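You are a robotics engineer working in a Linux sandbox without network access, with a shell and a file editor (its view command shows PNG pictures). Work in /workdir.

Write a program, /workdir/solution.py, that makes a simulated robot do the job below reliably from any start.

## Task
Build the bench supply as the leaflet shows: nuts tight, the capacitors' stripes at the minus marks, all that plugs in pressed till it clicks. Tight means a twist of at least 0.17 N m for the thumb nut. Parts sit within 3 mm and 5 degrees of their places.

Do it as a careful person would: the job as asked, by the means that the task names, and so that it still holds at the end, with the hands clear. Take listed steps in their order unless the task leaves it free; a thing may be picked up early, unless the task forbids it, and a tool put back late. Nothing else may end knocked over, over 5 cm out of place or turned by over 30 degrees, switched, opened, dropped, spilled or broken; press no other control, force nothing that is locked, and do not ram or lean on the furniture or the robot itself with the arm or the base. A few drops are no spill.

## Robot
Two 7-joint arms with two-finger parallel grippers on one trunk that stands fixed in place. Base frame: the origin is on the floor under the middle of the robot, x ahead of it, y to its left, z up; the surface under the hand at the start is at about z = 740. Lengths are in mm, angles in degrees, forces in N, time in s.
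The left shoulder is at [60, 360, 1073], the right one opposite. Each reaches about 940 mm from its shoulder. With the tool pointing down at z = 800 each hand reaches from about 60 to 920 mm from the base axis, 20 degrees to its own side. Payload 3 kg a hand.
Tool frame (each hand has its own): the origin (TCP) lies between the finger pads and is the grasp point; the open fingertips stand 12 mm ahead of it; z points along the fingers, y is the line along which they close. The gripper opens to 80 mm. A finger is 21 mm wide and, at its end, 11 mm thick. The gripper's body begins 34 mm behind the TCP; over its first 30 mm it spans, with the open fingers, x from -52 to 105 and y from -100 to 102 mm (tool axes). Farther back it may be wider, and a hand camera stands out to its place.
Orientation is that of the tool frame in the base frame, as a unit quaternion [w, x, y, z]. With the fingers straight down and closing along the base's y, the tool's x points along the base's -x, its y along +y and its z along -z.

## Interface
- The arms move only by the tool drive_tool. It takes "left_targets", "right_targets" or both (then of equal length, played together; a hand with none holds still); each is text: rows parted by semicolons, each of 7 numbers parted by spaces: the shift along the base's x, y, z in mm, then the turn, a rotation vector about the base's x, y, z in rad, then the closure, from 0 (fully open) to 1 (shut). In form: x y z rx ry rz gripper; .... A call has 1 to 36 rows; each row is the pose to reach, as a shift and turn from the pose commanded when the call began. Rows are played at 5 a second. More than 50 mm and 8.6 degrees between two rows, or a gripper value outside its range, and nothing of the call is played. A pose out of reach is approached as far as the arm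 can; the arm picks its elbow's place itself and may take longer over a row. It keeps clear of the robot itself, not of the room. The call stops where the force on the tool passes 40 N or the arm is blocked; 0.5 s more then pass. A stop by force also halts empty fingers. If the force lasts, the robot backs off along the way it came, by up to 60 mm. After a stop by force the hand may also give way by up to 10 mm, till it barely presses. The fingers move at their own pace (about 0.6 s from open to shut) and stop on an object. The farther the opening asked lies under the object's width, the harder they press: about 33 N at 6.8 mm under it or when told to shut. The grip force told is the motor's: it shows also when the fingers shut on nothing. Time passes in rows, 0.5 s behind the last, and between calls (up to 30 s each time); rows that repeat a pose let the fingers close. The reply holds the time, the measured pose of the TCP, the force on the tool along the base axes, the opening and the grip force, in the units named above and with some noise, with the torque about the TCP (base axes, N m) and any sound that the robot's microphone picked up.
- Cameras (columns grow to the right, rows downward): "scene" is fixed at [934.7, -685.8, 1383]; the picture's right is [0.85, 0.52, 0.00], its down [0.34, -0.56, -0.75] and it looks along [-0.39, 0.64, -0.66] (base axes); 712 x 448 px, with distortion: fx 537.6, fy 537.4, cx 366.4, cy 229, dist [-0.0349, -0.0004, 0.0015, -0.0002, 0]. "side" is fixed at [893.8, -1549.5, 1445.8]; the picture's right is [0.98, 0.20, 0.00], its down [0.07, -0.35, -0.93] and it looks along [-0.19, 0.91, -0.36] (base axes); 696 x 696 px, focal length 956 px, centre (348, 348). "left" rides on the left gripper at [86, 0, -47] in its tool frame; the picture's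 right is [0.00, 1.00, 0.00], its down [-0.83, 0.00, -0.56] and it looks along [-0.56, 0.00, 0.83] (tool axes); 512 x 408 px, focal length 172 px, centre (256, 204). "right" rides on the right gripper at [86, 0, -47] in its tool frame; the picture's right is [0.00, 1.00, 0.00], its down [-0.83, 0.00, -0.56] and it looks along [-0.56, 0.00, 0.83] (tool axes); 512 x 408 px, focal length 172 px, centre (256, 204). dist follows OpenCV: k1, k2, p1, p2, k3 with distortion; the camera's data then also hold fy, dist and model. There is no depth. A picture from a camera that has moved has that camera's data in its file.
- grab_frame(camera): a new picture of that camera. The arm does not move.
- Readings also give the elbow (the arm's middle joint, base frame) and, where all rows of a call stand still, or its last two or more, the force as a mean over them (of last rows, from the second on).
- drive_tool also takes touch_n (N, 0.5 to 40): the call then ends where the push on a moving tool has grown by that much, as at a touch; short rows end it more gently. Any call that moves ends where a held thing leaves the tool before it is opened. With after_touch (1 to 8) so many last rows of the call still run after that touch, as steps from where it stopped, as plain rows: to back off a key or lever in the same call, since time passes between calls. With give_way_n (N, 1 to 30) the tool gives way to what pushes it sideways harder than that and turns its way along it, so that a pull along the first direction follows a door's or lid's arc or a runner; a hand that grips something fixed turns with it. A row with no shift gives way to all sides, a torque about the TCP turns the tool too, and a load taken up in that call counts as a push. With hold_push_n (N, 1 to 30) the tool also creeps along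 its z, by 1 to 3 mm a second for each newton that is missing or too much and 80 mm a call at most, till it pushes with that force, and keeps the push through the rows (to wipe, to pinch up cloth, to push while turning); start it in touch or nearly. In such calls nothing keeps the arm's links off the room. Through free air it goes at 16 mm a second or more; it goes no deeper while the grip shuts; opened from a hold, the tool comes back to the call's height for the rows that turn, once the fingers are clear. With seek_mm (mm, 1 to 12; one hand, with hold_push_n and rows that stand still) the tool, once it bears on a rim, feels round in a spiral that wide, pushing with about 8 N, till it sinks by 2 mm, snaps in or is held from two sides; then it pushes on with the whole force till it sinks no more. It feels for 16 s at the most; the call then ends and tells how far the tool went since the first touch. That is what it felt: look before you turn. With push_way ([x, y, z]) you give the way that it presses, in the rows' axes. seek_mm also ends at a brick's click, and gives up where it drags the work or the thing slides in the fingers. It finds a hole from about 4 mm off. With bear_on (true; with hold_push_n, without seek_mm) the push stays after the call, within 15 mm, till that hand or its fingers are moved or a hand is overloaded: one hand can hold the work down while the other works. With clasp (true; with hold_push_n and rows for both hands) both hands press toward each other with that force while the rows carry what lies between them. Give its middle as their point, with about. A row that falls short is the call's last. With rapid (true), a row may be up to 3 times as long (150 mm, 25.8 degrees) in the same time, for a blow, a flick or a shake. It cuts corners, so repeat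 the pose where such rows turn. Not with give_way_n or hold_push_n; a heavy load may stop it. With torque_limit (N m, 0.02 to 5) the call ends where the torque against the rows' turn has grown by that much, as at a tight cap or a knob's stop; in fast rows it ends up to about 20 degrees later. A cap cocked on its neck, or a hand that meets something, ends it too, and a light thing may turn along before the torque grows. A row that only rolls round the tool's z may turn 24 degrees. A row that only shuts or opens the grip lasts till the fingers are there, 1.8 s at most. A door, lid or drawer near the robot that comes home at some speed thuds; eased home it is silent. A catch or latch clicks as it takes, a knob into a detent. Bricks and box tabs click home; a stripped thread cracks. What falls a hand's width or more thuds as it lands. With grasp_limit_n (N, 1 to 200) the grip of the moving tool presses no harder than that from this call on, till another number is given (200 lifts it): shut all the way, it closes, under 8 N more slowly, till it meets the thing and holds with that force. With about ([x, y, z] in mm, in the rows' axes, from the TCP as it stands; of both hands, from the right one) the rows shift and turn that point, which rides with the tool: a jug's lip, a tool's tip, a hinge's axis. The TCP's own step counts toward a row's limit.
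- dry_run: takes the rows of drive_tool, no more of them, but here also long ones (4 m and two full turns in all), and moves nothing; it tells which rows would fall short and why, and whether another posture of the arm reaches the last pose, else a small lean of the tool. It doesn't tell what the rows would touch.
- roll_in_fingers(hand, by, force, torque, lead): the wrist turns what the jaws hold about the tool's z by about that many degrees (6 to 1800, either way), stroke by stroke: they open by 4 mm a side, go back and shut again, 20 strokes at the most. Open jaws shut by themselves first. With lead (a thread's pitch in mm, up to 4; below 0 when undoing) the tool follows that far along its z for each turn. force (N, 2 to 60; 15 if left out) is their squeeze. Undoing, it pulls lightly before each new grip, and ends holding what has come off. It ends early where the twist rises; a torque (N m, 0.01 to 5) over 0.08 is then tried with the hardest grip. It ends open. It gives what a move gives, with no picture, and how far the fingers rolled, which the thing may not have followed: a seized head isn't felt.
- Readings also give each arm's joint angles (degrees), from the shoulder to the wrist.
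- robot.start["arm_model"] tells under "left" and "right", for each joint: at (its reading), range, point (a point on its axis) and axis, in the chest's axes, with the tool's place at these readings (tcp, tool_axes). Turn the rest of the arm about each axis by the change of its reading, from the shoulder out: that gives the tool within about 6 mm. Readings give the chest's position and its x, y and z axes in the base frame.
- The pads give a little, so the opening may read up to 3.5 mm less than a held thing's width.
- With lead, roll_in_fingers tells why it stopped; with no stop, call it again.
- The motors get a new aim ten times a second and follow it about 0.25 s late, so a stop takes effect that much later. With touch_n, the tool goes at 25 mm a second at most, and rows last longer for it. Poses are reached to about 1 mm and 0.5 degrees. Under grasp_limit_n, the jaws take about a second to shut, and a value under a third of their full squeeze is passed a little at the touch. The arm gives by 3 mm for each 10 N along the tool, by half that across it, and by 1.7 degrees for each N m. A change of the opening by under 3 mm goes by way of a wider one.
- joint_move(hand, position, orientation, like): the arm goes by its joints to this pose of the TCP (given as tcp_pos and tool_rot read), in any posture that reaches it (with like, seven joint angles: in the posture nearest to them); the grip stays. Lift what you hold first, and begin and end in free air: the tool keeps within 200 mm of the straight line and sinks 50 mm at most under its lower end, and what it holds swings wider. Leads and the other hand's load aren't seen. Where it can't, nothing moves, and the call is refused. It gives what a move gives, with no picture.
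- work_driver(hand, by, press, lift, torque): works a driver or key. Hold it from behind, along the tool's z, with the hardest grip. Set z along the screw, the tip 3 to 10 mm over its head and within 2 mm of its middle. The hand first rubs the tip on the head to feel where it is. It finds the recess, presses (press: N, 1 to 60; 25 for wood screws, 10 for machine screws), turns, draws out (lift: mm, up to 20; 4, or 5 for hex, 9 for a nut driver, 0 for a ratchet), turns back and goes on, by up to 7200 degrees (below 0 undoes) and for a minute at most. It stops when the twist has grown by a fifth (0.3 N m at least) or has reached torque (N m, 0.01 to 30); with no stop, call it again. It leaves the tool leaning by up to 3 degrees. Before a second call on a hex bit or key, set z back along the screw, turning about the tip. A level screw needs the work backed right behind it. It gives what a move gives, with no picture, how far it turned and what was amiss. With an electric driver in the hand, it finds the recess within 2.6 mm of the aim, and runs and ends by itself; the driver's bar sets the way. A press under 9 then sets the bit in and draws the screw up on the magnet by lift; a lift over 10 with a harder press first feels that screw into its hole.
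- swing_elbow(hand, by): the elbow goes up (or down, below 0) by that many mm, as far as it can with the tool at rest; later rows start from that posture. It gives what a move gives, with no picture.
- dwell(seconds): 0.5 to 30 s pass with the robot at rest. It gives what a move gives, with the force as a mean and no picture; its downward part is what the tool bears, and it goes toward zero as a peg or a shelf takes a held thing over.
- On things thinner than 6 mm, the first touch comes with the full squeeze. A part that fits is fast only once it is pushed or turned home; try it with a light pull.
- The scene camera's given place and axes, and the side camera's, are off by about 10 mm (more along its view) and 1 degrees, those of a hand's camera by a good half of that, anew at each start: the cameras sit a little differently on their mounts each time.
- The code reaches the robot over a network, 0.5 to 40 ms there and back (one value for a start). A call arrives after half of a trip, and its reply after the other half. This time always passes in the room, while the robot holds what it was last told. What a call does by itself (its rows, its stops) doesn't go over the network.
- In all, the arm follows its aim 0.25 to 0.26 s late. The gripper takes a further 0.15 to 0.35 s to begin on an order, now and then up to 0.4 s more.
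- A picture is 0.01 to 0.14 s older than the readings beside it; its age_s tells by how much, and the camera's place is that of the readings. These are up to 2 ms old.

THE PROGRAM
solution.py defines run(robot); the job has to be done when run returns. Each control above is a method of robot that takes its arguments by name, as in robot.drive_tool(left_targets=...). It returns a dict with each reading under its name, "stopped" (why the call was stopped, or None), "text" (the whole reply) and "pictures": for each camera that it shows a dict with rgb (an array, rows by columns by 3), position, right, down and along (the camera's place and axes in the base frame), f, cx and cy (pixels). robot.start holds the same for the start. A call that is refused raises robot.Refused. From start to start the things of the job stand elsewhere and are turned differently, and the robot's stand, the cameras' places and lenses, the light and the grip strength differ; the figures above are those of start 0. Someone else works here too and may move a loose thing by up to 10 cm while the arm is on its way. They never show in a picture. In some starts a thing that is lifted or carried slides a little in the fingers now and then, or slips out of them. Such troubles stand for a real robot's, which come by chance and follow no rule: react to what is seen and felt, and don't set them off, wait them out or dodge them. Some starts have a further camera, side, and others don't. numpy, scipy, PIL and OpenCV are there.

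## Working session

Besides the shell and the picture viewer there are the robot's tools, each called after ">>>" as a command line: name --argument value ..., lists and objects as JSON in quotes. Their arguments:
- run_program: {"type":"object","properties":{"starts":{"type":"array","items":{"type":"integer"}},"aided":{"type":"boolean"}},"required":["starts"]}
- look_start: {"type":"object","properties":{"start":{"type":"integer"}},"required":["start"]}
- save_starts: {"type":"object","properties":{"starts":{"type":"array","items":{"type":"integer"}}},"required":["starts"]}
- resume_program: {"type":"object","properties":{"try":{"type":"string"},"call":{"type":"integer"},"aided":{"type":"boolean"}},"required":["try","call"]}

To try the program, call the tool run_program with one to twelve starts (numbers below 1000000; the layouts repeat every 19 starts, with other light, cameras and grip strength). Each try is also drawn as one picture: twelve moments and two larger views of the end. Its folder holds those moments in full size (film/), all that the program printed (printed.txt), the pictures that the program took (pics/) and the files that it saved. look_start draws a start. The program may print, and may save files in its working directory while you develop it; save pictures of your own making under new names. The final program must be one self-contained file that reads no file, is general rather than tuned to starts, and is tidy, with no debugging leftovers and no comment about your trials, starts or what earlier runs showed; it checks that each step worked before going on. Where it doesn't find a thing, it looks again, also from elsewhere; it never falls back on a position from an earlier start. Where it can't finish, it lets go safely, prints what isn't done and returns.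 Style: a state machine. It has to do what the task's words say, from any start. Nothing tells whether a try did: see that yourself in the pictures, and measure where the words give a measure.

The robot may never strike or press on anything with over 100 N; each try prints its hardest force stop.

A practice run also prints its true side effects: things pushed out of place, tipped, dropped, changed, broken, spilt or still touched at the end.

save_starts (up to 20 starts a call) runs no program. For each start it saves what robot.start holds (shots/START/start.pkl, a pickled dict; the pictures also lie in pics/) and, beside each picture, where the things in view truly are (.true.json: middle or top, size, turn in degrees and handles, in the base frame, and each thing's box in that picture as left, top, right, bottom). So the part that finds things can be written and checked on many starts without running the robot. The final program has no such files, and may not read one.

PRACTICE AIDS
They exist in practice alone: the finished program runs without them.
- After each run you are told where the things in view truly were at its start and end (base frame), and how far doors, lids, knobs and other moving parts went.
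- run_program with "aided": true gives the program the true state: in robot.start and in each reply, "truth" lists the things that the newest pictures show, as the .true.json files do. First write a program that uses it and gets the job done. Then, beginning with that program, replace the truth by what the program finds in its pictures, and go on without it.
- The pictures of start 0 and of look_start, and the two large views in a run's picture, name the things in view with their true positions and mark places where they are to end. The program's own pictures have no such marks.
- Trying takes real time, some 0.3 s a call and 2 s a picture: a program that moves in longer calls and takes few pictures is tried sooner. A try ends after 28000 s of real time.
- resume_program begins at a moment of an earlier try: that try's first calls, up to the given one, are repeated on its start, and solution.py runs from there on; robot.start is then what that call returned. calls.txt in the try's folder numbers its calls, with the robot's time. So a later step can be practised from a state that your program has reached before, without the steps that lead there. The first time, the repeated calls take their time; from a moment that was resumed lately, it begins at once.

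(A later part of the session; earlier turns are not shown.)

```bash
cd /workdir && cat src/f_arm.py src/g_bench.py
```

```text
# ---------------------------------------------------------------- an arm

CAMERA = np.array([86.0, 0.0, -47.0])
MOST_ROWS = 36
DOWN = [0, 0, -1]
# The joint angles of either arm at its home beside the bench, and when it is ready over the bench.
HOME_POSTURE, READY_POSTURE = [0, -48, 0, 163, 0, 65, 0], [32, 20, 0, 103, 0, 57, 0]


class Trouble(Exception):
    """Something did not go as it should."""


class Slip(Trouble):
    """The part is no longer in the hand."""


def tip_depth(lean):
    """How far the lowest corner of the fingertips is under the TCP."""
    return 12 * math.cos(math.radians(lean)) + 10.5 * abs(math.sin(math.radians(lean)))


def closure_for(opening):
    return float(np.clip(1 - opening / 80, 0, 1))


def steps_for(way, stride, turning=8.0):
    return max(np.linalg.norm(way[:3]) / stride, np.linalg.norm(way[3:]) / turning)


def eased(steps):
    """The shares of a way of so many full steps at which the rows lie, slow at both ends."""
    count = math.ceil(steps) + 2 if steps > 2 else math.ceil(1.5 * steps + 0.01)
    speeds = np.minimum(np.minimum(np.arange(count), np.arange(count)[::-1]) + 1, 3)
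    return np.cumsum(speeds) / speeds.sum()


class Arm:
    """One arm with its hand and camera. Every move is worked out from the measured pose.

    held is the pose, in the tool frame, of the part that it carries.
    """

    def __init__(self, robot, side, sounds):
        self.robot, self.side, self.sounds = robot, side, sounds
        self.outward = 1 if side == "left" else -1
        self.shoulder = np.array([60.0, 360.0 * self.outward, 1073.0])
        self.home = shift(350, 400 * self.outward, 1050) @ pointing_down(0)
        self.ready = shift(600, 20 * self.outward, 995) @ pointing_down(-32 * self.outward)
        self.mount, self.bench_colour = np.eye(4), np.zeros(3)
        self.closure, self.held = 0.0, None
        self.read(robot.start)

    def read(self, reply):
        w, x, y, z = reply[self.side + "_tool_rot"]
        self.pose = shift(*reply[self.side + "_tcp_pos"])
        self.pose[:3, :3] = Rotation.from_quat([x, y, z, w]).as_matrix()
        self.opening = reply[self.side + "_opening"]
        self.force = np.array(reply[self.side + "_wrist_force"])
        self.text, self.stopped = reply.get("text", ""), reply.get("stopped")
        self.listen(reply)

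    def listen(self, reply):
        self.sounds += re.findall(r"\b(snap|pop)\b", " ".join(re.findall("heard:.*", reply.get("text", ""))))
        return reply

    def to_wrist(self, pose):
        """The way from the shoulder to the wrist, with the tool at this pose."""
        return pose[:3, 3] - 207 * pose[:3, 2] - self.shoulder

    def wrist(self, pose, stray=0):
        """About where the wrist's cross joint is, which sits off the tool's axis; z is that joint's axis.

        As the arm puts its elbow, the joint may stray round the tool's axis by some degrees.
        """
        way = self.to_wrist(pose) @ pose[:3, :3]
        middle = 45 * self.outward
        roll = middle + np.clip(wrap(math.degrees(math.atan2(way[1], -way[0])) - middle), -162, 162)
        return pose @ placed(0, 0, -207, stray - roll) @ shift(88) @ turn("x", -90)

    def spare_reach(self, pose):
        """How much farther the arm could stretch at this pose of the tool."""
        return 719 - float(np.linalg.norm(self.wrist(pose)[:3, 3] - self.shoulder))

    def within_reach(self, pose, spare):
        """The pose, drawn toward the shoulder till the arm has this much reach to spare."""
        way = self.to_wrist(pose)[:2]
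        return shift(*way / np.linalg.norm(way) * min(self.spare_reach(pose) - spare, 0)) @ pose

    def spare_bend(self, pose):
        """How much farther the wrist could bend outward at this pose of the tool."""
        way = self.wrist(pose)[:3, 3] - self.shoulder
        length, level = np.linalg.norm(way), np.linalg.norm(way[:2])
        forearm = math.acos(min((length ** 2 + 47624) / (786 * length), 1)) - math.atan2(way[2], level)
        return math.degrees(math.atan2(-pose[2, 2], pose[:2, 2] @ way[:2] / level) - forearm) + 12

    def easy_yaw(self, pose):
        """The yaw at which the last joint is in the middle of its range, with the tool here."""
        way = self.to_wrist(pose)
        return math.degrees(math.atan2(way[1], way[0])) - 45 * self.outward

    def spare_turn(self, pose):
        return 164 - abs(wrap(heading_of(pose)[0] - self.easy_yaw(pose)))

    def comfort(self, pose):
        """Up to 1: how far the joints are from their limits; below 0 the pose is out of reach."""
        return min(1.0, self.spare_reach(pose) / 25, (self.spare_turn(pose) + 15) / 30, self.spare_bend(pose) / 10)

    def stance(self, pose):
        """A pose as x, y, z, yaw, lean and bank, the yaw counted the way round that the last joint allows."""
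        (yaw, lean, bank), easy = heading_of(pose), self.easy_yaw(pose)
        return np.array([*pose[:3, 3], easy + wrap(yaw - easy), lean, bank])

    def line(self, start, goal, stride=40.0, turning=8.0):
        """The rows from start to goal."""
        first, way = self.stance(start), self.stance(goal) - self.stance(start)
        shares = eased(max(steps_for(way, stride, turning), angle(start, goal) / turning))
        if np.abs(way[3:]).max() < 20:
            return [between(start, goal, share) for share in shares]
        spare = min(self.spare_reach(start), self.spare_reach(goal), 15)
        return [self.within_reach(shift(*v[:3]) @ pointing_down(*v[3:]), spare)
                for v in first + shares[:-1, None] * way] + [goal]

    def rows(self, poses):
        rows, turned = [], np.zeros(3)
        for pose in poses:
            short = twist(self.pose, pose)
            long = short * (1 - 2 * np.pi / (np.linalg.norm(short) + 1e-9))
            turned = min(short, long, key=lambda way: np.linalg.norm(way - turned))
            rows.append([*(pose[:3, 3] - self.pose[:3, 3]), *turned, self.closure])
        return {self.side + "_targets": "; ".join(" ".join(f"{value:.4f}" for value in row) for row in rows)}

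    def reaches(self, goals):
        """Whether the arm could go through the goals in straight lines."""
        legs = [self.line(*ends) for ends in zip([self.pose, *goals], goals)]
        poses = [row for leg in legs for row in leg[::-8][::-1]]
        try:
            return "fall short" not in self.listen(self.robot.dry_run(**self.rows(poses)))["text"]
        except self.robot.Refused:
            return False

    def drive(self, poses, **options):
        """Plays the poses as rows; tells whether they ran to their end."""
        for first in range(0, len(poses), MOST_ROWS):
            self.read(self.robot.drive_tool(**self.rows(poses[first:first + MOST_ROWS]), **options))
            if self.held is not None and "left the tool" in self.text:
                raise Slip("the part has slipped out of the fingers")
            if self.stopped or "out of reach" in self.text:
                return False
        return True

    def glide(self, *goals, stride=40.0, **options):
        """Goes through the goals in straight lines; tells whether it got to the last."""
        rows = [row for ends in zip([self.pose, *goals], goals) for row in self.line(*ends, stride)]
        return self.drive(rows if options else rows + rows[-1:], **options)

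    def swing(self, pose, posture):
        """Goes by its joints to a pose in free air, in the posture nearest to this one."""
        x, y, z, w = Rotation.from_matrix(pose[:3, :3]).as_quat().tolist()
        try:
            self.read(self.robot.joint_move(hand=self.side, position=pose[:3, 3].tolist(),
                                            orientation=[w, x, y, z], like=posture))
        except self.robot.Refused:
            self.glide(pose)
        if distance(self.pose, pose) > 20:
            raise Trouble("the arm was stopped on its way")

    def press(self, force, depth):
        """Goes straight down till it presses with this force, by depth at most, and lets off again."""
        self.glide(raised(self.pose, -depth), stride=1.5, touch_n=force)

    def seek(self):
        """Feels round for the hole that the part in hand has just missed."""
        self.drive([self.pose] * 2, hold_push_n=10, push_way=DOWN, seek_mm=4)

    def set_opening(self, opening, **options):
        self.closure = closure_for(opening)
        self.drive([self.pose] * 2, **options)

    def view(self, reply):
        return View(reply["pictures"][self.side], self.pose, self.opening, self.mount, self.bench_colour)

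    def look(self):
        return self.view(self.listen(self.robot.grab_frame(camera=self.side)))




# ---------------------------------------------------------------- the bench

# What there is to find: the kind, how many, and how high above the bench they stand.
STOCK = ((BOARD, 1, 12), (PANEL, 1, 0), (RING, 1, 0), (DISC, 1, 0), (SINK, 1, 32), (RELAY, 1, 32),
         (FUSE, 1, 32), (CAPACITOR, 2, 11), (RECTIFIER, 1, 11), (METER, 1, 0), (NUT, 3, 0), (SPACER, 2, 0),
         (FAN, 1, 0), (RED_KNOB, 1, 0), (BLUE_KNOB, 1, 0), (HIGH_RACK, 1, 0), (LOW_RACK, 1, 0), (TEST_RIG, 1, 0))
FURNITURE = (HIGH_RACK, LOW_RACK, TEST_RIG)
# The turns about x after which a part is the same again.
FLIPS = {SPACER: (0, 180), RING: (0, 180), FAN: (0, 90, 180, 270)}
SURE = 0.5

# The rest of the hand in the tool frame: its middle, the camera and the wrist, and a bulge on either side.
HAND_BULK = (Box((24, 24), -40, -29.5), Box((56, 50), -90, -48, (60, 0)), Box((17, 50), -90, -53, (96.5, 0)),
             Box((110, 110), -260, -100))
BULGES = {side: (Ball(59.5, (0, y, -82.5)), Ball(55, (0, -y, -85))) for side, y in (("left", -55), ("right", 55))}
WRIST, STRAYS = Cylinder(58, -58, 132), (-33, 0, 33)
HAND_SKIN = np.vstack([solid.skin(14.0) for solid in HAND_BODY + HAND_BULK + BULGES["left"][:1] + BULGES["right"][:1]])
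HAND_CORNERS = HAND_SKIN[ConvexHull(HAND_SKIN).vertices]
CELL = 4.0
CELLS = np.stack(np.meshgrid(np.arange(0, 1400, CELL), np.arange(-900, 900, CELL), indexing="ij"), -1)


def cells_of(points):
    return tuple(np.rint((points[:, :2] - CELLS[0, 0]) / CELL).astype(int).clip(0, np.array(CELLS.shape[:2]) - 1).T)


def best_chassis(area, freedom=None):
    fits = [fit(CHASSIS, pose, area.views, freedom=freedom) for pose in area.candidates(CHASSIS, 0, 3)]
    return max(fits, key=lambda entry: entry[1])


def find_chassis(views):
    """The rough pose of the chassis, from single views that need not be exact."""
    for view in views:
        pose, share = best_chassis(Area([view], shift(550, 0, TABLE), (400, 600), 4.0), (20, 20, 20, 3, 3, 20))
        if share > 0.6:
            return placed(*pose[:2, 3], TABLE, yaw_of(pose))
    raise Trouble("the chassis is not to be seen")


def levelled(kind, pose):
    """The pose without a tilt that is too slight to be real."""
    if kind.span * math.radians(tilt_of(pose)) > 1.8:
        return pose
    x, y, z = carry(pose, kind.middle)
    if abs(z - kind.middle[2] - TABLE) < 2.5:
        z = TABLE + kind.middle[2]
    return placed(x, y, z, yaw_of(pose)) @ shift(*-kind.middle)


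class Bench:
    """What is known of the things on the bench."""

    def __init__(self, chassis):
        self.chassis, self.things, self.leaflet = chassis, [chassis], None
        self.last_seen, self.holes, self.outline = {}, [], None

    def all(self, kind):
        return [thing for thing in self.things if thing.kind is kind]

    def loose(self, kind):
        return [thing for thing in self.all(kind) if thing.base is None]

    def others(self, thing):
        return [other for other in self.things if other is not thing]

    def missing(self):
        return [kind for kind, count, _ in STOCK if kind not in FURNITURE and len(self.all(kind)) < count]

    def seat(self, step):
        return self.all(step.base)[0].pose @ step.seat

    def move(self, thing, pose):
        """Notes a new pose of the thing, and of all that is built on it."""
        for rider in self.things:
            if rider.base is thing:
                self.move(rider, pose @ inverse(thing.pose) @ rider.pose)
        thing.pose = pose

    def follow_chassis(self, view):
        """Notes where the view shows the chassis, sought round about if need be; tells whether it shows well."""
        chassis = self.chassis
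        pose, share = fit(CHASSIS, chassis.pose, [view], self.others(chassis))
        if share < 0.6:
            for guess in Area([view], pose, (250, 200), 2.6).candidates(CHASSIS, 0, 4):
                self.move(chassis, guess)
                guess, better = fit(CHASSIS, guess, [view], self.others(chassis))
                if better > max(share + 0.15, 0.55):
                    pose, share = guess, better
        self.move(chassis, pose)
        return share > 0.48

    def lose(self, thing):
        self.things.remove(thing)
        self.last_seen[thing.kind] = thing.pose

    def last_pose(self, kind):
        return self.last_seen.get(kind, self.chassis.pose)

    def take_stock(self, views):
        """Searches the views for all the parts. The bench is taken to reach as far as they stand."""
        areas = [Area(views, self.chassis.pose @ shift(60, 50), (470, 230), step) for step in (1.3, 2.6)]
        for kind, count, rest in STOCK:
            for pose, sureness in search(kind, rest, areas[kind.radius > 50], self.things):
                if len(self.all(kind)) < count and all(distance(pose, thing.pose) > 12 for thing in self.all(kind)):
                    if sureness > (0.25 if kind in FURNITURE else SURE):
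                        self.things.append(Thing(kind, pose))
                    else:
                        self.last_seen.setdefault(kind, pose)
        self.things += [Thing(STAND, raised(board.pose, -12)) for board in self.all(BOARD)]
        self.outline = cv2.convexHull(self.obstacles()[:, :2].astype(np.float32))
        for thing in self.things[1:]:
            if not self.orient(thing, views, self.chassis.pose):
                self.lose(thing)

    def found(self, kind, pose, views):
        """Notes a missing part at this pose; returns it, or None if the views do not tell its turn."""
        before = self.last_pose(kind)
        poses = [pose @ shift(*kind.middle) @ turn("x", flip) @ shift(*-kind.middle) for flip in FLIPS.get(kind, (0,))]
        pose = min(poses, key=lambda pose: tilt_of(pose) - 20 * abs(pose[:3, 1] @ before[:3, 1]))
        thing = Thing(kind, levelled(kind, pose))
        if not self.orient(thing, views, before):
            return None
        self.things.append(thing)
        return thing

    def orient(self, thing, views, like):
        """Settles the turn that the outline leaves open, if the views tell it. Parts in a rack lie along it.

        A part that is the same from both sides is taken to be turned more or less like the given pose.
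        """
        kind, others = thing.kind, self.others(thing)
        racks = [rack for rack in others if rack.kind in FURNITURE and upright(thing.pose) and kind.pins
                 and abs(rack.gap(thing.pose[None, :3, 3])[0]) < 2.5]
        if racks:
            thing.pose = placed(*thing.pose[:2, 3], racks[0].skin()[:, 2].max(), yaw_of(racks[0].pose))
        if kind is CAPACITOR:
            poses = [thing.pose if racks else turned_by_pins(thing, views, others)]
            poses.append(poses[0] @ turn("z", 180))
            contrasts = [stripe_contrast(pose, views, others) for pose in poses]
            thing.pose = poses[np.argmax(contrasts)]
            if np.ptp(contrasts) < 0.15:
                return False
        elif kind is METER:
            thing.pose = turned_by_dial(thing, views, others)
        elif kind.period == 180 and thing.pose[:3, 0] @ like[:3, 0] < 0:
            thing.pose = thing.pose @ turn("z", 180)
        if racks and all(distance(thing.pose, hole.pose) > 5 for hole in self.holes):
            self.holes.append(Thing(kind, thing.pose))
        return True

    def obstacles(self, without=None):
        return np.vstack([thing.skin() for thing in self.others(without)])

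    def before_leaflet(self, points):
        return ((points - self.leaflet[1]) @ self.leaflet[0]).min() if self.leaflet else math.inf

    def room(self, arm, tool, opening, obstacles, most):
        """How far the hand stays from the obstacles, the bench and the leaflet at this pose.

        What is lower than the fingertips does not count for the fingers.
        """
        corners = carry(tool, HAND_CORNERS)
        tips = carry(tool, [(x, y, 12) for x in (-10.5, 10.5) for y in (-opening / 2 - 11, opening / 2 + 11)])
        gaps = [most if tips[:, 2].min() > TABLE + 1 else -most, corners[:, 2].min() - TABLE - 4,
                self.before_leaflet(np.vstack([corners, tips]))]
        wrists = [arm.wrist(tool, stray) for stray in STRAYS]
        for solids, pose, lowest, span in ((fingers(opening), tool, tips[:, 2].min() - 1, 90),
                                           (HAND_BODY + HAND_BULK + BULGES[arm.side], tool, corners[:, 2].min() - most, 230),
                                           *[((WRIST,), wrist, wrist[2, 3] - 145 - most, 170) for wrist in wrists]):
            points = obstacles[obstacles[:, 2] > lowest]
            points = carry(inverse(pose), points[(np.abs(points[:, :2] - pose[:2, 3]) < span).all(1)])
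            gaps += [solid.gap(points).min() for solid in solids if len(points) and min(gaps) > -3]
        return float(min(gaps))

    def skyline(self, without):
        """For each of the CELLS, how high the things near it reach."""
        heights, points = np.full(CELLS.shape[:2], TABLE), self.obstacles(without)
        if self.leaflet:
            normal, point = self.leaflet
            heights = (point[2] - (CELLS - point[:2]) @ normal[:2] / normal[2]).clip(TABLE, TABLE + 300)
        np.maximum.at(heights, cells_of(points), points[:, 2])
        return cv2.dilate(heights, cv2.getStructuringElement(cv2.MORPH_ELLIPSE, (7, 7)))

    def route(self, arm, goal, thing=None, held=None):
        """The rows that take the hand over all that is on its way. With a thing in it, it goes low and slowly."""
        stride, margin = (25, 10) if thing else (40, 22)
        openings = [arm.opening] if thing else np.linspace(arm.opening, 80 * (1 - arm.closure), 4)
        body = np.vstack([HAND_SKIN, *[finger.skin(8.0) for opening in openings for finger in fingers(round(opening))]]
                         + ([carry(held, thing.kind.skin)] if thing else []))
        rows, skyline, needs = [arm.pose] + arm.line(arm.pose, goal, stride), self.skyline(thing), []
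        for row in rows:
            points = np.vstack([carry(row, body)] + [carry(arm.wrist(row, stray), WRIST.skin(30.0)) for stray in STRAYS])
            rise = margin + (skyline[cells_of(points)] - points[:, 2]).max()
            needs.append(row[2, 3] + (rise if thing else max(rise, 0)))
        needs = np.r_[arm.pose[2, 3], maximum_filter1d(needs, 3), goal[2, 3]]
        heights = np.minimum(np.maximum.accumulate(needs), np.maximum.accumulate(needs[::-1])[::-1])
        marks = [arm.pose, *[raised(row, z - row[2, 3]) for row, z in zip(rows, heights[1:])], goal]
        return [between(start, end, share) for start, end in zip(marks, marks[1:])
                for share in np.linspace(0, 1, math.ceil(distance(start, end) / (1.2 * stride) + 0.001) + 1)[1:]]

    def places(self, spacing):
        """A grid of points on the bench, and how far inside its outline each is."""
        grid = carry(self.chassis.pose, [(x, y, 0) for x in range(-600, 700, spacing) for y in range(-240, 400, spacing)])
        return grid, np.array([cv2.pointPolygonTest(self.outline, point[:2].tolist(), True) for point in grid])

    def free_spots(self, without):
        """The places on the bench that have the most room around them."""
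        grid, inside = self.places(12)
        gaps = np.minimum(KDTree(self.obstacles(without)[:, :2]).query(grid[:, :2])[0], 1.5 * inside + 20)
        gaps = np.minimum(gaps, [self.before_leaflet(point) - 30 for point in grid])
        return grid[apart(grid, gaps, 80, 3)]

    def hiding_places(self, kind):
        """Where to look for a missing part: where it was last, then farther and farther from there."""
        first = np.r_[carry(self.last_pose(kind), kind.middle)[:2], TABLE]
        grid, inside = self.places(120)
        away = np.linalg.norm(grid - first, axis=1)
        return [first] + [grid[i] for i in np.argsort(away) if inside[i] > -45 and away[i] > 50]
```

```bash
cd /workdir && cat src/h_plan.py
```

```text
# ---------------------------------------------------------------- the leaflet's steps

class Fixing(Enum):
    REST = "stands loose on the bench"
    RACK = "stands in its rack"
    STACK = "slides into its place"
    SCREW = "is screwed down a stud"
    PLUG = "is pressed in till it clicks"
    CLIP = "is let go just short of its seat and pushed home"


@dataclass(eq=False)
class Step:
    """A part's seat on its base, how far above the seat it begins to enter, and what holds it there."""
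    number: int
    kind: Kind
    base: Kind
    seat: np.ndarray
    entry: float
    fixing: Fixing

    @property
    def any_turn(self):
        return self.kind.period == 0 and self.kind is not CAPACITOR

    @property
    def clicks(self):
        return self.fixing in (Fixing.PLUG, Fixing.CLIP)

    @property
    def detour(self):
        return self.fixing in (Fixing.REST, Fixing.RACK)


def leaflet_steps():
    return [
        *[Step(2, SPACER, CHASSIS, shift(*at, 9), 33, Fixing.STACK) for at in SHORT_STUDS],
        Step(2, RING, CHASSIS, shift(*TALL_STUD, 10), 59, Fixing.STACK),
        Step(3, BOARD, CHASSIS, shift(-37, -43, 23), 19, Fixing.STACK),
        Step(3, DISC, CHASSIS, shift(*TALL_STUD, 40), 29, Fixing.STACK),
        *[Step(4, NUT, CHASSIS, shift(*at, 25), 17, Fixing.SCREW) for at in SHORT_STUDS],
        Step(4, NUT, CHASSIS, shift(*TALL_STUD, 52), 17, Fixing.SCREW),
        *[Step(5, CAPACITOR, BOARD, shift(x, 0, 10), 7, Fixing.PLUG) for x in SOCKETS[1:3]],
        Step(6, RELAY, BOARD, shift(SOCKETS[3], 0, 10), 7, Fixing.PLUG),
        Step(6, RECTIFIER, BOARD, shift(SOCKETS[0], 0, 10), 7, Fixing.PLUG),
        Step(7, FUSE, CHASSIS, shift(*FUSE_HOLDER, 43), 27, Fixing.PLUG),
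        Step(7, SINK, CHASSIS, shift(*SINK_SEAT, 17), 7, Fixing.PLUG),
        Step(7, FAN, CHASSIS, shift(*FAN_SLOT, 9), 13, Fixing.STACK),
        Step(8, PANEL, CHASSIS, shift(101, 0, 9), 8, Fixing.PLUG),
        Step(9, METER, PANEL, shift(*WINDOW, 27), 16, Fixing.CLIP),
        Step(10, RED_KNOB, PANEL, shift(*SHAFTS[0], 46), 11, Fixing.CLIP),
        Step(10, BLUE_KNOB, PANEL, shift(*SHAFTS[1], 46), 11, Fixing.CLIP),
    ]


# ---------------------------------------------------------------- taking hold

@dataclass
class Grasp:
    """The tool's pose on a part that it holds, the part's width there, and what speaks against it.

    With a skew the hand comes at that angle to the part, which turns as the fingers shut.
    """
    pose: np.ndarray
    width: float
    cost: float
    skew: float = 0.0
    tumbled: bool = False

    @property
    def approach(self):
        return placed(*self.pose[:3, 3], self.skew) @ shift(*-self.pose[:3, 3]) @ self.pose

    @property
    def span(self):
        return self.width + 41 * abs(math.sin(math.radians(self.skew)))


ROUND, ACROSS, ALONG = range(0, 360, 10), (0, 180), (90, -90)
STEEP, FLAT = (0, -10, 10, -17, 17, -24, 24, -31, -38, -45), (-38, -43, -48, -54)


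def from_above(tip, width, yaws=ROUND, at=(0, 0), leans=STEEP, cost=0.0, skew=0.0):
    """Grasps of a standing part, with the fingertips reaching down to the height tip."""
    return [Grasp(shift(*at, tip + tip_depth(lean)) @ pointing_down(yaw, lean), width, cost + 0.006 * abs(lean), skew)
            for lean in leans for yaw in yaws]


KNOB_GRASPS = from_above(3, 20.2) + from_above(8, 20.2, cost=0.1) + [
    replace(grasp, pose=grasp.pose @ shift(z=-5)) for grasp in from_above(3, 20.2, range(0, 360, 5), leans=FLAT, cost=0.12)]
GRASPS = {
    SPACER: from_above(3, 14) + from_above(7, 14, cost=0.15),
    RING: from_above(19.5, 58.4, leans=(0,)),
    DISC: from_above(5, 17.4),
    BOARD: from_above(3.5, 20, ALONG, (-78, -25), (0, 10, -10)),
    NUT: from_above(9.5, 24),
    CAPACITOR: from_above(15, 21.8) + from_above(24, 21.8, cost=0.1),
    RELAY: from_above(5, 25.6, ACROSS),
    RECTIFIER: from_above(3, 21.4, ACROSS),
    SINK: from_above(24, 49.8, ACROSS),
    FUSE: from_above(2.5, 16.4),
    FAN: from_above(24, 12, ALONG) + from_above(24, 41, ACROSS) + from_above(29, 41, ACROSS, leans=FLAT, cost=0.05)
    + [grasp for yaw in ALONG for skew in (0, -12, 12, -24, 24)
       for grasp in from_above(27, 12, (yaw,), (0, yaw / 10), FLAT, 0.1, skew)],
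    PANEL: from_above(36, 56.4, ALONG, (0, -10)) + from_above(46.5, 44, ACROSS, (0, -28.2), cost=0.05)
    + from_above(34, 19, ACROSS, (0, 60.6), cost=0.5),
    METER: [grasp for tip, cost in ((18.5, 0), (22, 0.15)) for width, yaws in ((42.7, ALONG), (37, ACROSS))
            for grasp in from_above(tip, width, yaws, cost=cost)],
    RED_KNOB: KNOB_GRASPS,
    BLUE_KNOB: KNOB_GRASPS,
}
PUSH_SPOTS = {PANEL: [(*SHAFTS[0], 56), (27, -28, 42.8), (-27, -28, 42.8)]}
BENCH_LEANS = (0, -15, 15, -30, 25, -39, 31, -46, 36, -53)


def hand_depth(lean):
    """How high the TCP has to stay above the bench at this lean."""
    return max(tip_depth(lean) + 1.5, 8 - carry(pointing_down(0, lean), HAND_CORNERS)[:, 2].min())


def upright_grid(xs, zs):
    return np.array([(x, 0, z) for x in xs for z in zs])


def tumbled_grasps(kind, pose):
    """Grasps across the body of a part that is not upright; turning the hand about its y then rights the part."""
    body, full_bite = kind.solids[0], min(2 + 0.25 * kind.span, 10)
    fall = math.degrees(math.atan2(pose[2, 1], pose[2, 0]))
    for yaw, length, width in body.sections(fall):
        x, y, z = (pose @ turn("z", yaw))[2, :3]
        if abs(y) > 0.37 or width > 66:
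            continue
        tilt, skin = math.degrees(math.atan2(x, z)), carry(turn("z", -yaw), kind.skin)
        face = upright_grid(np.linspace(-length / 2, length / 2, 1 + int(length / 4)), np.linspace(body.low, body.high, 12))
        places = upright_grid(np.arange(-length / 2 - 20, length / 2 + 20, 1.5), np.arange(body.low - 20, body.high + 20, 1.5))

        def spare_height(tilt, lean):
            up = turn("y", tilt)[:3, 2]
            return places @ up - (skin @ up).min() - hand_depth(lean)

        for pick_lean in BENCH_LEANS:
            lean = wrap(pick_lean - tilt)
            end_lean, axes = np.clip(lean, -46, 31), pointing_down(0, lean)[:3, :3]
            across, _, deep = np.moveaxis((face @ axes)[None] - (places @ axes)[:, None], -1, 0)
            bite = np.min([10.5 - np.abs(across), 12 - deep, deep + 8], axis=0).max(1).clip(None, full_bite)
            spare = spare_height(tilt, pick_lean), spare_height(end_lean - lean, end_lean)
            worth = bite + 0.3 * spare[1].clip(None, 0) + 0.05 * np.minimum(*spare).clip(0, 6)
            worth[(spare[0] < 0) | (bite < 3) | (places @ axes[:, 2] > (skin @ axes[:, 2]).min() + 26)] = -np.inf
            best = worth.argmax()
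            if worth[best] > 0:
                yield Grasp(turn("z", yaw) @ shift(*places[best]) @ pointing_down(0, lean), width,
                            0.003 * abs(pick_lean) + 0.5 * abs(y) + 0.5 * (1 - bite[best] / full_bite), tumbled=True)


def grasps_for(kind, pose):
    return (GRASPS[kind] if tilt_of(pose) < 25 else []) + ([] if upright(pose) else list(tumbled_grasps(kind, pose)))


def tipped(kind, pose, axis):
    """The pose on the bench that a part tips into about this axis when it is let go; in doubt, the worse one."""
    points, angles = carry(pose, kind.skin), np.radians(np.arange(-120, 121, 3))
    middle = points.mean(0)
    ups = np.outer(np.cos(angles), UP) + np.outer(np.sin(angles), np.cross(UP, axis))
    heights, ends = ((middle - points) @ ups.T).max(0), []
    for i in (38, 42):
        while 0 < i < 80 and heights[i] > heights[i - 1:i + 2].min():
            i += heights[i - 1:i + 2].argmin() - 1
        ends.append(shift(*middle[:2], TABLE + heights[i]) @ spin(angles[i] * axis) @ shift(*-middle) @ pose)
    return levelled(kind, max(ends, key=tilt_of))


# ---------------------------------------------------------------- planning

DETOUR_COST = 0.25


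@dataclass
class Hold:
    """A pose of the hand on a part: how comfortable it is, up to 1, and how wide the fingers can open."""
    stance: np.ndarray
    ease: float
    opening: float


@dataclass
class Plan:
    """One way to carry a part to the seat of a step."""
    score: float
    step: Step
    arm: Arm
    thing: Thing
    grasp: Grasp
    pick: Hold
    end: Hold
    failures: int = 0

    @property
    def approach(self):
        return self.thing.pose @ self.grasp.approach


def best_first(entries):
    """Yields plans, the best first. An entry is a score and a plan, or the most to hope for and more entries."""
    queue, order = [], itertools.count()
    while True:
        for score, entry in entries:
            heapq.heappush(queue, (-score, next(order), entry))
        if not queue:
            return
        entries = heapq.heappop(queue)[2]
        if isinstance(entries, Plan):
            yield entries
            entries = ()


class Planner:
    """Finds ways to bring one thing to the seat of a step, or to a place from which that is easier."""

    def __init__(self, bench, arms, thing, step):
        self.bench, self.arms, self.thing, self.kind, self.step = bench, arms, thing, thing.kind, step
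        self.obstacles, self.holds = bench.obstacles(thing), {}

    def hold(self, arm, tool, width):
        """The hand at this pose round something so wide; None if it is out of reach or would touch anything."""
        key = arm.side, width, tuple(tool.round(2).ravel())
        if key not in self.holds:
            reach, options = arm.comfort(tool), []
            for play in (6, 4, 2.5) if reach > 0 else ():
                room = self.bench.room(arm, tool, width + 2 * play, self.obstacles, 10.0)
                if room > 1:
                    options.append((min(reach, (room - 1) / 7) - 0.04 * (6 - play), width + 2 * play))
                if not -3 < room < 8:
                    break
            self.holds[key] = Hold(arm.stance(tool), *max(options)) if options else None
        return self.holds[key]

    def entries(self, pose, ends):
        """Entries for best_first, from the thing at this pose. ends gives groups of steps, and their cost, for a grasp."""
        for grasp, arm in itertools.product(grasps_for(self.kind, pose), self.arms):
            cost = grasp.cost + 0.03 * (arm is not self.arms[0])
            yield 1 - cost, self.take(arm, grasp, pose, cost, ends)

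    def take(self, arm, grasp, pose, cost, ends):
        pick = self.hold(arm, pose @ grasp.approach, grasp.span)
        for more, steps in ends(grasp) if pick else ():
            yield pick.ease - cost - more, self.bring(arm, grasp, pick, cost + more, steps)

    def bring(self, arm, grasp, pick, cost, steps):
        for step in steps:
            end = self.hold(arm, self.bench.seat(step) @ grasp.pose, grasp.width)
            if end:
                effort = steps_for(pick.stance - arm.stance(arm.pose), 40) + steps_for(end.stance - pick.stance, 40)
                score = min(pick.ease, end.ease) + 0.1 * (pick.ease + end.ease - 2) - cost - 0.002 * effort
                yield score, Plan(score, step, arm, self.thing, grasp, pick, end)

    def in_seat(self, grasp):
        """The step with each turn that the part may have. Only parts with pins go in with the hand lying flat."""
        lean, step = heading_of(grasp.pose)[1], self.step
        if -60 < lean < 45 and not (grasp.tumbled and abs(lean) > 25 and not self.kind.pins):
            yaws = range(0, 360, 20) if step.any_turn else (0,)
            yield 0, (replace(step, seat=step.seat @ turn("z", yaw)) for yaw in yaws)

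    def aside(self, grasp):
        """The steps that put the part into a hole of its rack, or on a free spot as upright as may be."""
        kind, own_lean = self.kind, heading_of(grasp.pose)[1]
        rise = max(tip_depth(own_lean) + 2 - grasp.pose[2, 3], 0)
        if -60 < own_lean < 45 and rise < kind.pins - 4:
            yaws = range(0, 360, 20) if self.step.any_turn else (0, 180)
            yield 0.003 * abs(own_lean), self.detours(self.free_holes, yaws, shift(z=rise), Fixing.RACK, kind.pins - rise)
        for lean in (own_lean, *(BENCH_LEANS if grasp.tumbled and abs(own_lean) > 25 else ())):
            if -60 < lean < 40:
                pose = pointing_down(0, lean) @ inverse(grasp.pose)
                height = max(-carry(pose, kind.skin)[:, 2].min(), hand_depth(lean))
                pose = shift(*-carry(pose, kind.middle)[:2], height) @ pose
                after = raised(tipped(kind, pose, np.array([0, 1, 0])), -TABLE)
                fall = carry(pose, kind.middle)[2] - carry(after, kind.middle)[2]
                cost = 0.003 * abs(lean) + 0.03 * abs(fall) + tilt_of(after) / 60
                yield cost, self.detours(self.free_spots, range(0, 360, 30), pose, Fixing.REST, 0)

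    def detours(self, places, yaws, pose, fixing, entry):
        back = inverse(self.bench.chassis.pose)
        for place, yaw in itertools.product(places, yaws):
            yield Step(self.step.number, self.kind, CHASSIS, back @ place @ turn("z", yaw) @ pose, entry, fixing)

    @cached_property
    def free_spots(self):
        return [shift(*spot) for spot in self.bench.free_spots(self.thing)]

    @cached_property
    def free_holes(self):
        return [hole.pose for hole in self.bench.holes if hole.kind is self.kind
                and all(distance(hole.pose, thing.pose) > 8 for thing in self.bench.others(self.thing))]

    def direct(self):
        return self.entries(self.thing.pose, self.in_seat)

    def onward(self, grasp):
        yield from self.in_seat(grasp)
        if grasp.tumbled:
            yield from ((cost + DETOUR_COST, steps) for cost, steps in self.aside(grasp))

    def roundabout(self):
        """Plans that first put the thing aside, the best first, judged also by how it can go on from there."""
        found = {}
        for plan in itertools.islice(best_first(self.entries(self.thing.pose, self.aside)), 300):
            after = self.bench.seat(plan.step)
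            if plan.step.fixing is Fixing.REST:
                after = tipped(self.kind, after, (after @ plan.grasp.pose)[:3, 1])
            key = round(tilt_of(after) / 30), round(plan.end.stance[3] / 60), plan.arm.side
            if key not in found and len(found) < 10:
                following = next(best_first(self.entries(after, self.onward)), None)
                score = min(plan.score + tilt_of(after) / 60, following.score if following else -5)
                found[key] = replace(plan, score=score + 0.05 * plan.score - DETOUR_COST)
        return sorted(found.values(), key=lambda plan: -plan.score)

    def put_down(self, arm, grasp):
        """The best plan to put aside the thing that is in the hand, or None."""
        pick = Hold(arm.stance(arm.pose), 1, arm.opening)
        return next(best_first((1 - cost, self.bring(arm, grasp, pick, cost, steps))
                               for cost, steps in self.aside(grasp)), None)

    def fingertips(self):
        """An arm and its pose with the shut fingertips on top of the thing, or None."""
        top = max(self.kind.solids, key=lambda solid: solid.high)
        spots = PUSH_SPOTS.get(self.kind, [(*top.at, top.high)])
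        for (x, y, z), lean, arm in itertools.product(spots, (0, -17, -31), self.arms):
            tools = [self.thing.pose @ grasp.pose for grasp in from_above(z, 0, at=(x, y), leans=(lean,))]
            tools = [tool for tool in tools if self.hold(arm, tool, 0) and self.hold(arm, tool, 0).ease > 0.2]
            if tools:
                return arm, max(tools, key=lambda tool: self.hold(arm, tool, 0).ease - angle(tool, arm.pose) / 360)
        return None


def viewpoints(bench, arm, target, height):
    """The poses from which this hand can look at the target from about this height, in the order of their yaws."""
    obstacles, tools = bench.obstacles(), []
    for yaw in range(0, 360, 20):
        options = (shift(*target + rise * UP) @ pointing_down(yaw, lean) @ shift(-30, 0, -height)
                   for rise in (0, 25, 50) for lean in (0, -20, 20, -35))
        tools += itertools.islice((tool for tool in options if arm.comfort(tool) > 0.5
                                   and bench.room(arm, tool, 80.0, obstacles, 15.0) > 14), 1)
    return sorted(tools, key=lambda tool: arm.stance(tool)[3])
```

```bash
cd /workdir && cat src/i_job.py
```

```text
# ---------------------------------------------------------------- the job

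# Where each hand's camera looks from, in the chassis's frame: x, y, z, yaw from that frame's y, and lean.
VIEWPOINTS = {
    "right": ((190, 60, 190, -90, 0), (200, 90, 200, -50, 10), (230, -80, 250, 0, 0), (250, -210, 170, 0, 0),
              (170, -70, 210, 0, 25), (50, 20, 220, 0, -15), (100, -40, 190, 60, 0), (200, 130, 200, 140, -15),
              (310, 100, 210, 140, -25)),
    "left": ((-230, -120, 250, 0, 0), (-255, -130, 170, 0, 0), (-145, -72, 190, 0, 25), (-5, -60, 190, 0, 0),
             (-60, 90, 220, 0, -20), (-195, 50, 170, 0, 0), (-275, 30, 190, -60, 0), (-145, 10, 190, -90, 0),
             (-145, 110, 190, -130, 0))}
MOST_SETBACKS = 12
TIGHT = 0.25
# How far above its seat a part may still be when it has gone in.
SEATED = {Fixing.RACK: 1.5, Fixing.STACK: 1.5, Fixing.SCREW: 8, Fixing.CLIP: 6, Fixing.PLUG: -math.inf}


class State(Enum):
    SURVEY = "survey"
    CHOOSE = "choose"
    LOCATE = "locate"
    PICK = "pick"
    CARRY = "carry"
    INSERT = "insert"
    FASTEN = "fasten"
    RELEASE = "release"
    PRESS = "press"
    CHECK = "check"
    RECOVER = "recover"
    LET_GO = "let_go"
    FINISH = "finish"
    DONE = "done"


class Job:
    """The state machine. Each state is a method that returns the next state or raises Trouble."""

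    def __init__(self, robot):
        self.robot, self.sounds = robot, []
        self.arms = [Arm(robot, side, self.sounds) for side in ("right", "left")]
        self.todo, self.blocked, self.plugged, self.setbacks = leaflet_steps(), [], [], 0
        self.bench = self.plan = self.located = None

    @property
    def arm(self):
        """The arm in use; the other one waits at its home."""
        return self.arms[0]

    def run(self):
        state = State.SURVEY
        while state is not State.DONE:
            try:
                state = getattr(self, state.value)()
            except (Trouble, self.robot.Refused) as trouble:
                print(f"{state.value}: {trouble}")
                if isinstance(trouble, Slip):
                    self.part_is_loose()
                self.setbacks += 1
                state = {State.RECOVER: State.LET_GO, State.LET_GO: State.FINISH,
                         State.FINISH: State.DONE}.get(state, State.RECOVER)

    # -------- states

    def survey(self):
        """Finds the chassis, then looks all round it with each hand, which also calibrates the cameras."""
        glimpses = [] if self.setbacks else [arm.view(self.robot.start) for arm in self.arms]
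        self.arms[1].swing(self.arms[1].home, HOME_POSTURE)
        self.unwind()
        bench = Bench(Thing(CHASSIS, find_chassis(itertools.chain(glimpses, self.overviews()))))
        views, points = [], []
        for arm in self.arms:
            self.use(arm)
            own = [self.look_from(bench.chassis.pose, *viewpoint) for viewpoint in VIEWPOINTS[arm.side]]
            points.append(self.calibrate(own, bench.chassis))
            views += own
        bench.chassis.pose = fit(CHASSIS, bench.chassis.pose, views)[0]
        bench.leaflet = find_leaflet(np.vstack(points), bench.chassis.pose[:3, 3])
        bench.take_stock(views)
        self.bench = bench
        return State.CHOOSE

    def choose(self):
        """Plans the next step. A part that has tumbled, or is awkward to bring in one go, is first put aside."""
        self.plan = None
        if not self.todo or self.setbacks > MOST_SETBACKS:
            return State.FINISH
        if self.bench is None:
            return State.SURVEY
        if self.bench.missing():
            return State.LOCATE
        step = self.todo[0]
        things = self.bench.loose(step.kind)
        if self.located in things:
            things = [self.located]
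            if step.fixing is Fixing.STACK and self.sits(self.located.pose, step):
                return self.tick_off(self.located)
        planners = [Planner(self.bench, self.arms, thing, step) for thing in things]
        plans = self.feasible(best_first(entry for planner in planners for entry in planner.direct()))
        if not plans or plans[0].score < 0.4:
            plans += self.feasible(planners[0].roundabout())
        if not plans:
            self.blocked = []
            self.bench.lose(things[0])
            raise Trouble(f"there is no way to take the {step.kind.name}")
        self.plan = max(plans, key=lambda plan: plan.score)
        return State.PICK

    def locate(self):
        """Looks for a part that has been moved or has fallen, from all round each place where it may be."""
        bench = self.bench
        kind = bench.missing()[0]
        for target in bench.hiding_places(kind):
            views = self.look_round(target, kind)
            pose, sureness = find_anyhow(kind, views, target, 90, bench.things, bench.last_pose(kind))
            middle = carry(pose, kind.middle)
            if sureness > 0.3 and (sureness < SURE or np.linalg.norm((middle - target)[:2]) > 35):
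                views = self.look_round(middle - 10 * UP, kind)
                pose, sureness = find_anyhow(kind, views, middle, 30, bench.things, pose)
            self.located = bench.found(kind, pose, views) if sureness > SURE else None
            if self.located:
                return State.CHOOSE
        print(f"the {kind.name} is not to be found")
        return State.FINISH

    def pick(self):
        """Looks at the part from close by, takes it and lifts it."""
        plan, thing = self.plan, self.plan.thing
        self.use(plan.arm)
        arm = self.arm
        arm.closure = closure_for(plan.pick.opening)
        self.travel(drawn_back(plan.approach, 45))
        if thing is not self.located:
            pose, sureness = judge(thing.kind, thing.pose, [arm.look()], self.bench.others(thing))
            if sureness < 0.3:
                raise Trouble(f"the {thing.kind.name} is no longer where it was")
            thing.pose = pose
        if not all(any(arm.glide(drawn_back(plan.approach, height), stride=stride, touch_n=5) for _ in range(2))
                   for height, stride in ((4, 8), (0, 3))):
            self.blocked.append(plan.approach)
            raise Trouble(f"something is in the way to the {thing.kind.name}")
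        arm.set_opening(0, grasp_limit_n=200)
        if not self.grips():
            raise Trouble(f"the fingers did not get the {thing.kind.name}")
        x, _, z = (inverse(arm.pose) @ thing.pose @ plan.grasp.pose)[:3, 3]
        arm.held = shift(x, 0, z) @ inverse(plan.grasp.pose)
        if not arm.glide(raised(arm.pose, 8 + thing.kind.pins * upright(thing.pose)), stride=5, touch_n=15):
            arm.held = None
            raise Trouble(f"the {thing.kind.name} did not come up")
        return State.CARRY

    def carry(self):
        """Brings the part over its seat and looks at both."""
        step = self.plan.step
        self.travel(raised(self.goal(), step.entry + (12 if step.detour else 20)))
        view = self.arm.look()
        self.check_hold(view)
        if not step.detour:
            seat = self.bench.seat(step)
            self.check_base(view)
            if distance(seat, self.bench.seat(step)) > 6:
                self.setbacks += 1
                return State.CARRY if self.setbacks < MOST_SETBACKS else State.LET_GO
        return State.INSERT

    def insert(self):
        """Lowers the part into its seat. Where it lands on a rim it is set down anew, then felt in."""
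        arm, step, snaps = self.arm, self.plan.step, self.sounds.count("snap")
        floor = {Fixing.CLIP: 3.5, Fixing.REST: -9}.get(step.fixing, -4)

        def seated():
            return self.sounds.count("snap") > snaps or self.height() < SEATED[step.fixing]

        def short_of(depth):
            return not seated() and self.height() > step.entry - depth

        for attempt in range(3):
            for height, stride in ((8, 6), (4, 2), (1.5, 2))[attempt > 0:]:
                arm.glide(raised(self.goal(), step.entry + height), stride=stride, touch_n=4 + 11 * (attempt > 0))
            arm.glide(raised(self.goal(), floor), stride=2, touch_n=4)
            if step.fixing is Fixing.REST:
                return State.RELEASE
            if self.height() > step.entry + 8:
                break
            for force in (8, 13, 19):
                if force == 13 and attempt > 0 and short_of(4):
                    arm.seek()
                if seated() or force > 8 and short_of(1.5):
                    break
                arm.press(force, self.height() - floor + (force / 2 if floor < 0 else 0))
            deep = step.fixing is not Fixing.PLUG and self.height() < min(step.entry - 4, SEATED[step.fixing] + 6)
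            if self.grips() and (seated() or deep):
                if step.base is BOARD:
                    arm.press(16, 12)  # A socket may click before the part is fully home.
                return State.FASTEN if step.fixing is Fixing.SCREW else State.RELEASE
        raise Trouble(f"the {step.kind.name} did not go in")

    def fasten(self):
        """Spins the nut down with a light grip, stroke by stroke, then tightens it with a hard one."""
        arm, seat = self.arm, self.bench.seat(self.plan.step)
        height, snug = np.clip(self.height(), 0, 7), False
        seat[:2, 3] = (arm.pose @ arm.held)[:2, 3]
        self.plan.thing.pose, arm.held = seat, None
        for _ in range(20):
            start = shift(*seat[:3, 3] + (height + 23) * UP) @ pointing_down(0)
            start = start @ turn("z", -arm.easy_yaw(start) - 140)
            arm.set_opening(33)
            if not arm.drive(arm.line(arm.pose, start, turning=22), rapid=True):
                raise Trouble("the hand cannot turn round the nut")
            arm.set_opening(0, grasp_limit_n=200 if snug else 12)
            if not self.grips():
                raise Trouble("the nut is not on its stud")
            angles = np.arange(2, 61, 2) if snug else np.arange(22, 287, 22)
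            arm.drive([arm.pose @ shift(z=a / 360) @ turn("z", a) for a in angles], torque_limit=TIGHT if snug else 0.1)
            resisted = "torque grew" in arm.text
            if snug and resisted:
                return State.RELEASE
            height, snug = max(height - angles[-1] / 360, 0), resisted
        raise Trouble("the nut does not get tight")

    def release(self):
        """Lets go and draws the hand up."""
        arm, plan, step = self.arm, self.plan, self.plan.step
        plan.thing.pose = arm.pose @ arm.held if step.fixing is Fixing.REST else self.bench.seat(step)
        self.open_and_rise(plan.end.opening)
        if step.detour:
            self.setbacks += 1
            self.bench.lose(plan.thing)
            return State.CHOOSE
        return State.PRESS if self.unlatched() else State.CHECK

    def press(self):
        """Pushes on what is plugged in, the latest first, till every catch has been heard to take."""
        for thing in [self.plan.thing] * self.plan.step.clicks + self.plugged[::-1]:
            found = Planner(self.bench, self.arms, thing, None).fingertips()
            if found:
                self.use(found[0])
                arm, tool = found
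                arm.closure = 1.0
                self.travel(raised(tool, 20))
                arm.glide(raised(tool, 6), stride=5, touch_n=4)
                for force in (4, 9, 15):
                    if self.unlatched():
                        arm.press(force, arm.pose[2, 3] - tool[2, 3] + 2 + force / 2)
                arm.glide(raised(arm.pose, 30), stride=10)
            if not self.unlatched():
                break
        return State.CHECK

    def check(self):
        """Looks whether the part sits where it should, unless a click or a tight thread has told so."""
        step, thing = self.plan.step, self.plan.thing
        if step.clicks and "snap" not in self.sounds:
            raise Trouble(f"the {thing.kind.name} has not clicked")
        if step.fixing is Fixing.STACK or self.unlatched():
            pose, sureness = judge(thing.kind, thing.pose, [self.arm.look()], self.bench.others(thing))
            if sureness < 0.3 or not self.sits(pose, step):
                raise Trouble(f"the {thing.kind.name} is not seen in its place")
        if self.unlatched():
            print(f"not done: a catch let go in step {step.number} and has not clicked again")
        return self.tick_off(thing)

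    def recover(self):
        """After trouble, a part in the hand is tried once more and then put aside; any other is looked for anew."""
        arm, plan = self.arm, self.plan
        if plan is None:
            return State.CHOOSE
        if arm.held is None or not self.grips():
            return State.LET_GO
        plan.failures += 1
        if plan.failures > 1:
            aside = not plan.step.detour and Planner(self.bench, self.arms, plan.thing, plan.step).put_down(arm, plan.grasp)
            if not aside:
                return State.LET_GO
            self.plan, self.located = aside, plan.thing
        arm.glide(raised(arm.pose, 8), stride=3, touch_n=15)
        return State.CARRY

    def let_go(self):
        """Sets down what may be in the hand, and notes the part as one to look for."""
        arm = self.arm
        if arm.held is not None and self.grips():
            arm.glide(raised(arm.pose, TABLE + 10 - arm.pose[2, 3]), stride=3, touch_n=4)
        self.part_is_loose()
        self.bench.lose(self.plan.thing)
        self.open_and_rise(self.plan.pick.opening)
        return State.CHOOSE

    def finish(self):
        """Tells what is not done, and takes the hand away."""
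        for step in self.todo:
            print(f"not done: step {step.number}, the {step.kind.name}")
        self.park()
        return State.DONE

    # -------- keeping track

    def tick_off(self, thing):
        step = self.todo.pop(0)
        thing.base = self.bench.all(step.base)[0]
        self.plugged += [thing] * step.clicks
        self.located, self.blocked, self.setbacks = None, [], 0
        self.sounds.clear()
        return State.CHOOSE

    def part_is_loose(self):
        if self.arm.held is not None:
            self.plan.thing.pose, self.arm.held = self.arm.pose @ self.arm.held, None

    def sits(self, pose, step):
        """Whether a part at this pose is in the seat of the step."""
        seat = self.bench.seat(step)
        askew = 0 if step.any_turn else wrap(yaw_of(pose) - yaw_of(seat), step.kind.period or 360)
        return distance(pose, seat) < 2.8 and tilt_of(pose) < 3 and abs(askew) < 4.5

    def goal(self):
        """The tool's pose at which the part in hand sits in its seat."""
        return self.bench.seat(self.plan.step) @ inverse(self.arm.held)

    def height(self):
        """How far the part in hand is above its seat."""
        return self.arm.pose[2, 3] - self.goal()[2, 3]

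    def unlatched(self):
        """Whether, by the sounds of this step, a catch is open that should be shut."""
        return self.sounds.count("snap") - self.sounds.count("pop") < self.plan.step.clicks

    def grips(self):
        return self.arm.closure == 1 and -4 < self.arm.opening - self.plan.grasp.width < 3

    # -------- moving

    def use(self, arm):
        """Only one arm is over the bench at a time."""
        if arm is not self.arm:
            self.park()
            self.arms = self.arms[::-1]
            arm.swing(arm.ready, READY_POSTURE)

    def park(self):
        self.travel(self.arm.ready)
        self.arm.swing(self.arm.home, HOME_POSTURE)

    def unwind(self):
        """Takes the hand high over the bench, and the joints to the middle of their ranges."""
        self.travel(self.arm.ready)
        self.arm.swing(self.arm.ready, READY_POSTURE)

    def travel(self, goal):
        arm = self.arm
        load = () if arm.held is None else (self.plan.thing, arm.held)
        rows = self.bench.route(arm, goal, *load) if self.bench else arm.line(arm.pose, goal)
        if not arm.drive(rows + rows[-1:]):
            raise Trouble("the arm was stopped on its way")

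    def open_and_rise(self, opening):
        arm = self.arm
        arm.held = None
        arm.set_opening(opening)
        arm.glide(drawn_back(arm.pose, 10), stride=5)
        arm.glide(drawn_back(arm.pose, 30))

    def feasible(self, plans):
        """A list with the first of the plans that the arm can really follow, or an empty one."""
        tried = []
        for plan in plans:
            end = self.bench.seat(plan.step) @ plan.grasp.pose
            if (any(distance(plan.approach, pose) < 6 and angle(plan.approach, pose) < 12 for pose in self.blocked)
                    or any(angle(plan.approach, a) < 5 and angle(end, b) < 60 for a, b in tried)):
                continue
            tried.append((plan.approach, end))
            over, above = raised(plan.approach, 70), raised(end, 70)
            way = [over, plan.approach, over, above, end]
            self.use(plan.arm)
            if distance(self.arm.pose, self.arm.ready) > 20 and not self.arm.reaches(way):
                self.unwind()
            if self.arm.reaches(way):
                return [plan]
            if len(tried) > 25:
                break
        return []

    # -------- looking

    def look_from(self, frame, x, y, z, yaw, lean):
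        """A picture with the camera at this place in the frame, facing yaw from the frame's y."""
        self.arm.glide(frame @ shift(x, y, z) @ pointing_down(90 + yaw, lean) @ shift(*-CAMERA))
        return self.arm.look()

    def overviews(self):
        """Pictures from high above the bench, one after the other."""
        for y, yaw in itertools.product((0, -200, 200), (-45, -90)):
            yield self.look_from(shift(z=TABLE), 450, y, 330, yaw, 0)

    def look_round(self, target, kind):
        """Up to four pictures of the target from all round, high enough to clear a part of this kind."""
        choices = [(arm, viewpoints(self.bench, arm, target, 42 + 1.5 * min(kind.span, 35))) for arm in self.arms]
        arm, tools = max(choices, key=lambda choice: min(len(choice[1]), 13))
        self.use(arm)
        tools = [tools[i] for i in sorted({int(share * len(tools)) for share in (0.1, 0.37, 0.63, 0.9)}) if tools]
        if tools and arm.stance(arm.pose)[3] > np.mean([arm.stance(tool)[3] for tool in tools]):
            tools.reverse()
        arm.closure, views = 0.0, []
        for tool in tools:
            arm.drive(self.bench.route(arm, tool) + [tool])
            views.append(arm.look())
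        return views or [arm.look()]

    def calibrate(self, views, chassis):
        """Learns the mount and the colour cast of the camera in use; returns the points found on the way."""
        arm = self.arm
        for view in views:
            view.remount(np.eye(4))
            view.bench_colour = np.zeros(3)
        mount, points = calibrate(views)
        for view in views:
            view.remount(mount)
        chassis.pose, share = best_chassis(Area(views, chassis.pose, (190, 140), 2.6))
        if share < 0.5:
            raise Trouble("the chassis is not seen well")
        arm.mount = mount @ refine_mount(views, chassis)
        for view in views:
            view.remount(arm.mount)
        around = np.vstack([rectangle((300 + gap, 190 + gap), 0)[:, :3] for gap in (0, 20, 40)])
        arm.bench_colour = np.median(colour_of(carry(chassis.pose, around), views, [chassis])[0], axis=0)
        for view in views:
            view.bench_colour = arm.bench_colour
        return points

    def check_hold(self, view):
        """Sees whether the part has slid or turned in the fingers."""
        arm, plan, thing = self.arm, self.plan, self.plan.thing
        if not self.grips():
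            raise Slip(f"the {thing.kind.name} is no longer in the fingers")
        others, believed = self.bench.others(thing), arm.pose @ arm.held
        down = arm.pose[:3, :3] @ -plan.approach[2, :3]
        slid = [shift(*slide * down) @ believed for slide in (0, 3, 6)]
        pose, share = max((fit(thing.kind, pose, [view], others, (0.3, 0.3, 2, 0, 0, 0), reaches=(3, 2, 1.5))
                           for pose in slid), key=lambda entry: entry[1])
        slide = (pose - believed)[:3, 3] @ down
        pose = shift(*slide * down) @ believed if abs(slide) > 1.5 else believed
        turned, better = fit(thing.kind, pose, [view], others, (2, 0.3, 2, 0, 4, 2), arm.pose, reaches=(4, 3, 2, 1.5))
        thing.pose = turned if better > share + (0 if plan.grasp.tumbled else 0.2) else pose
        arm.held = inverse(arm.pose) @ thing.pose

    def check_base(self, view):
        """Sees where the chassis stands now, and the board or panel on it if the part is to go there."""
        bench, arm = self.bench, self.arm
        if not bench.follow_chassis(view):
            arm.glide(raised(arm.pose, 70), stride=20)
            bench.follow_chassis(arm.look())
        base = bench.all(self.plan.step.base)[0]
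        if base is not bench.chassis:
            bench.move(base, fit(base.kind, base.pose, [view], bench.others(base), (1, 1, 0, 0, 0, 0.6))[0])


def run(robot):
    Job(robot).run()
```

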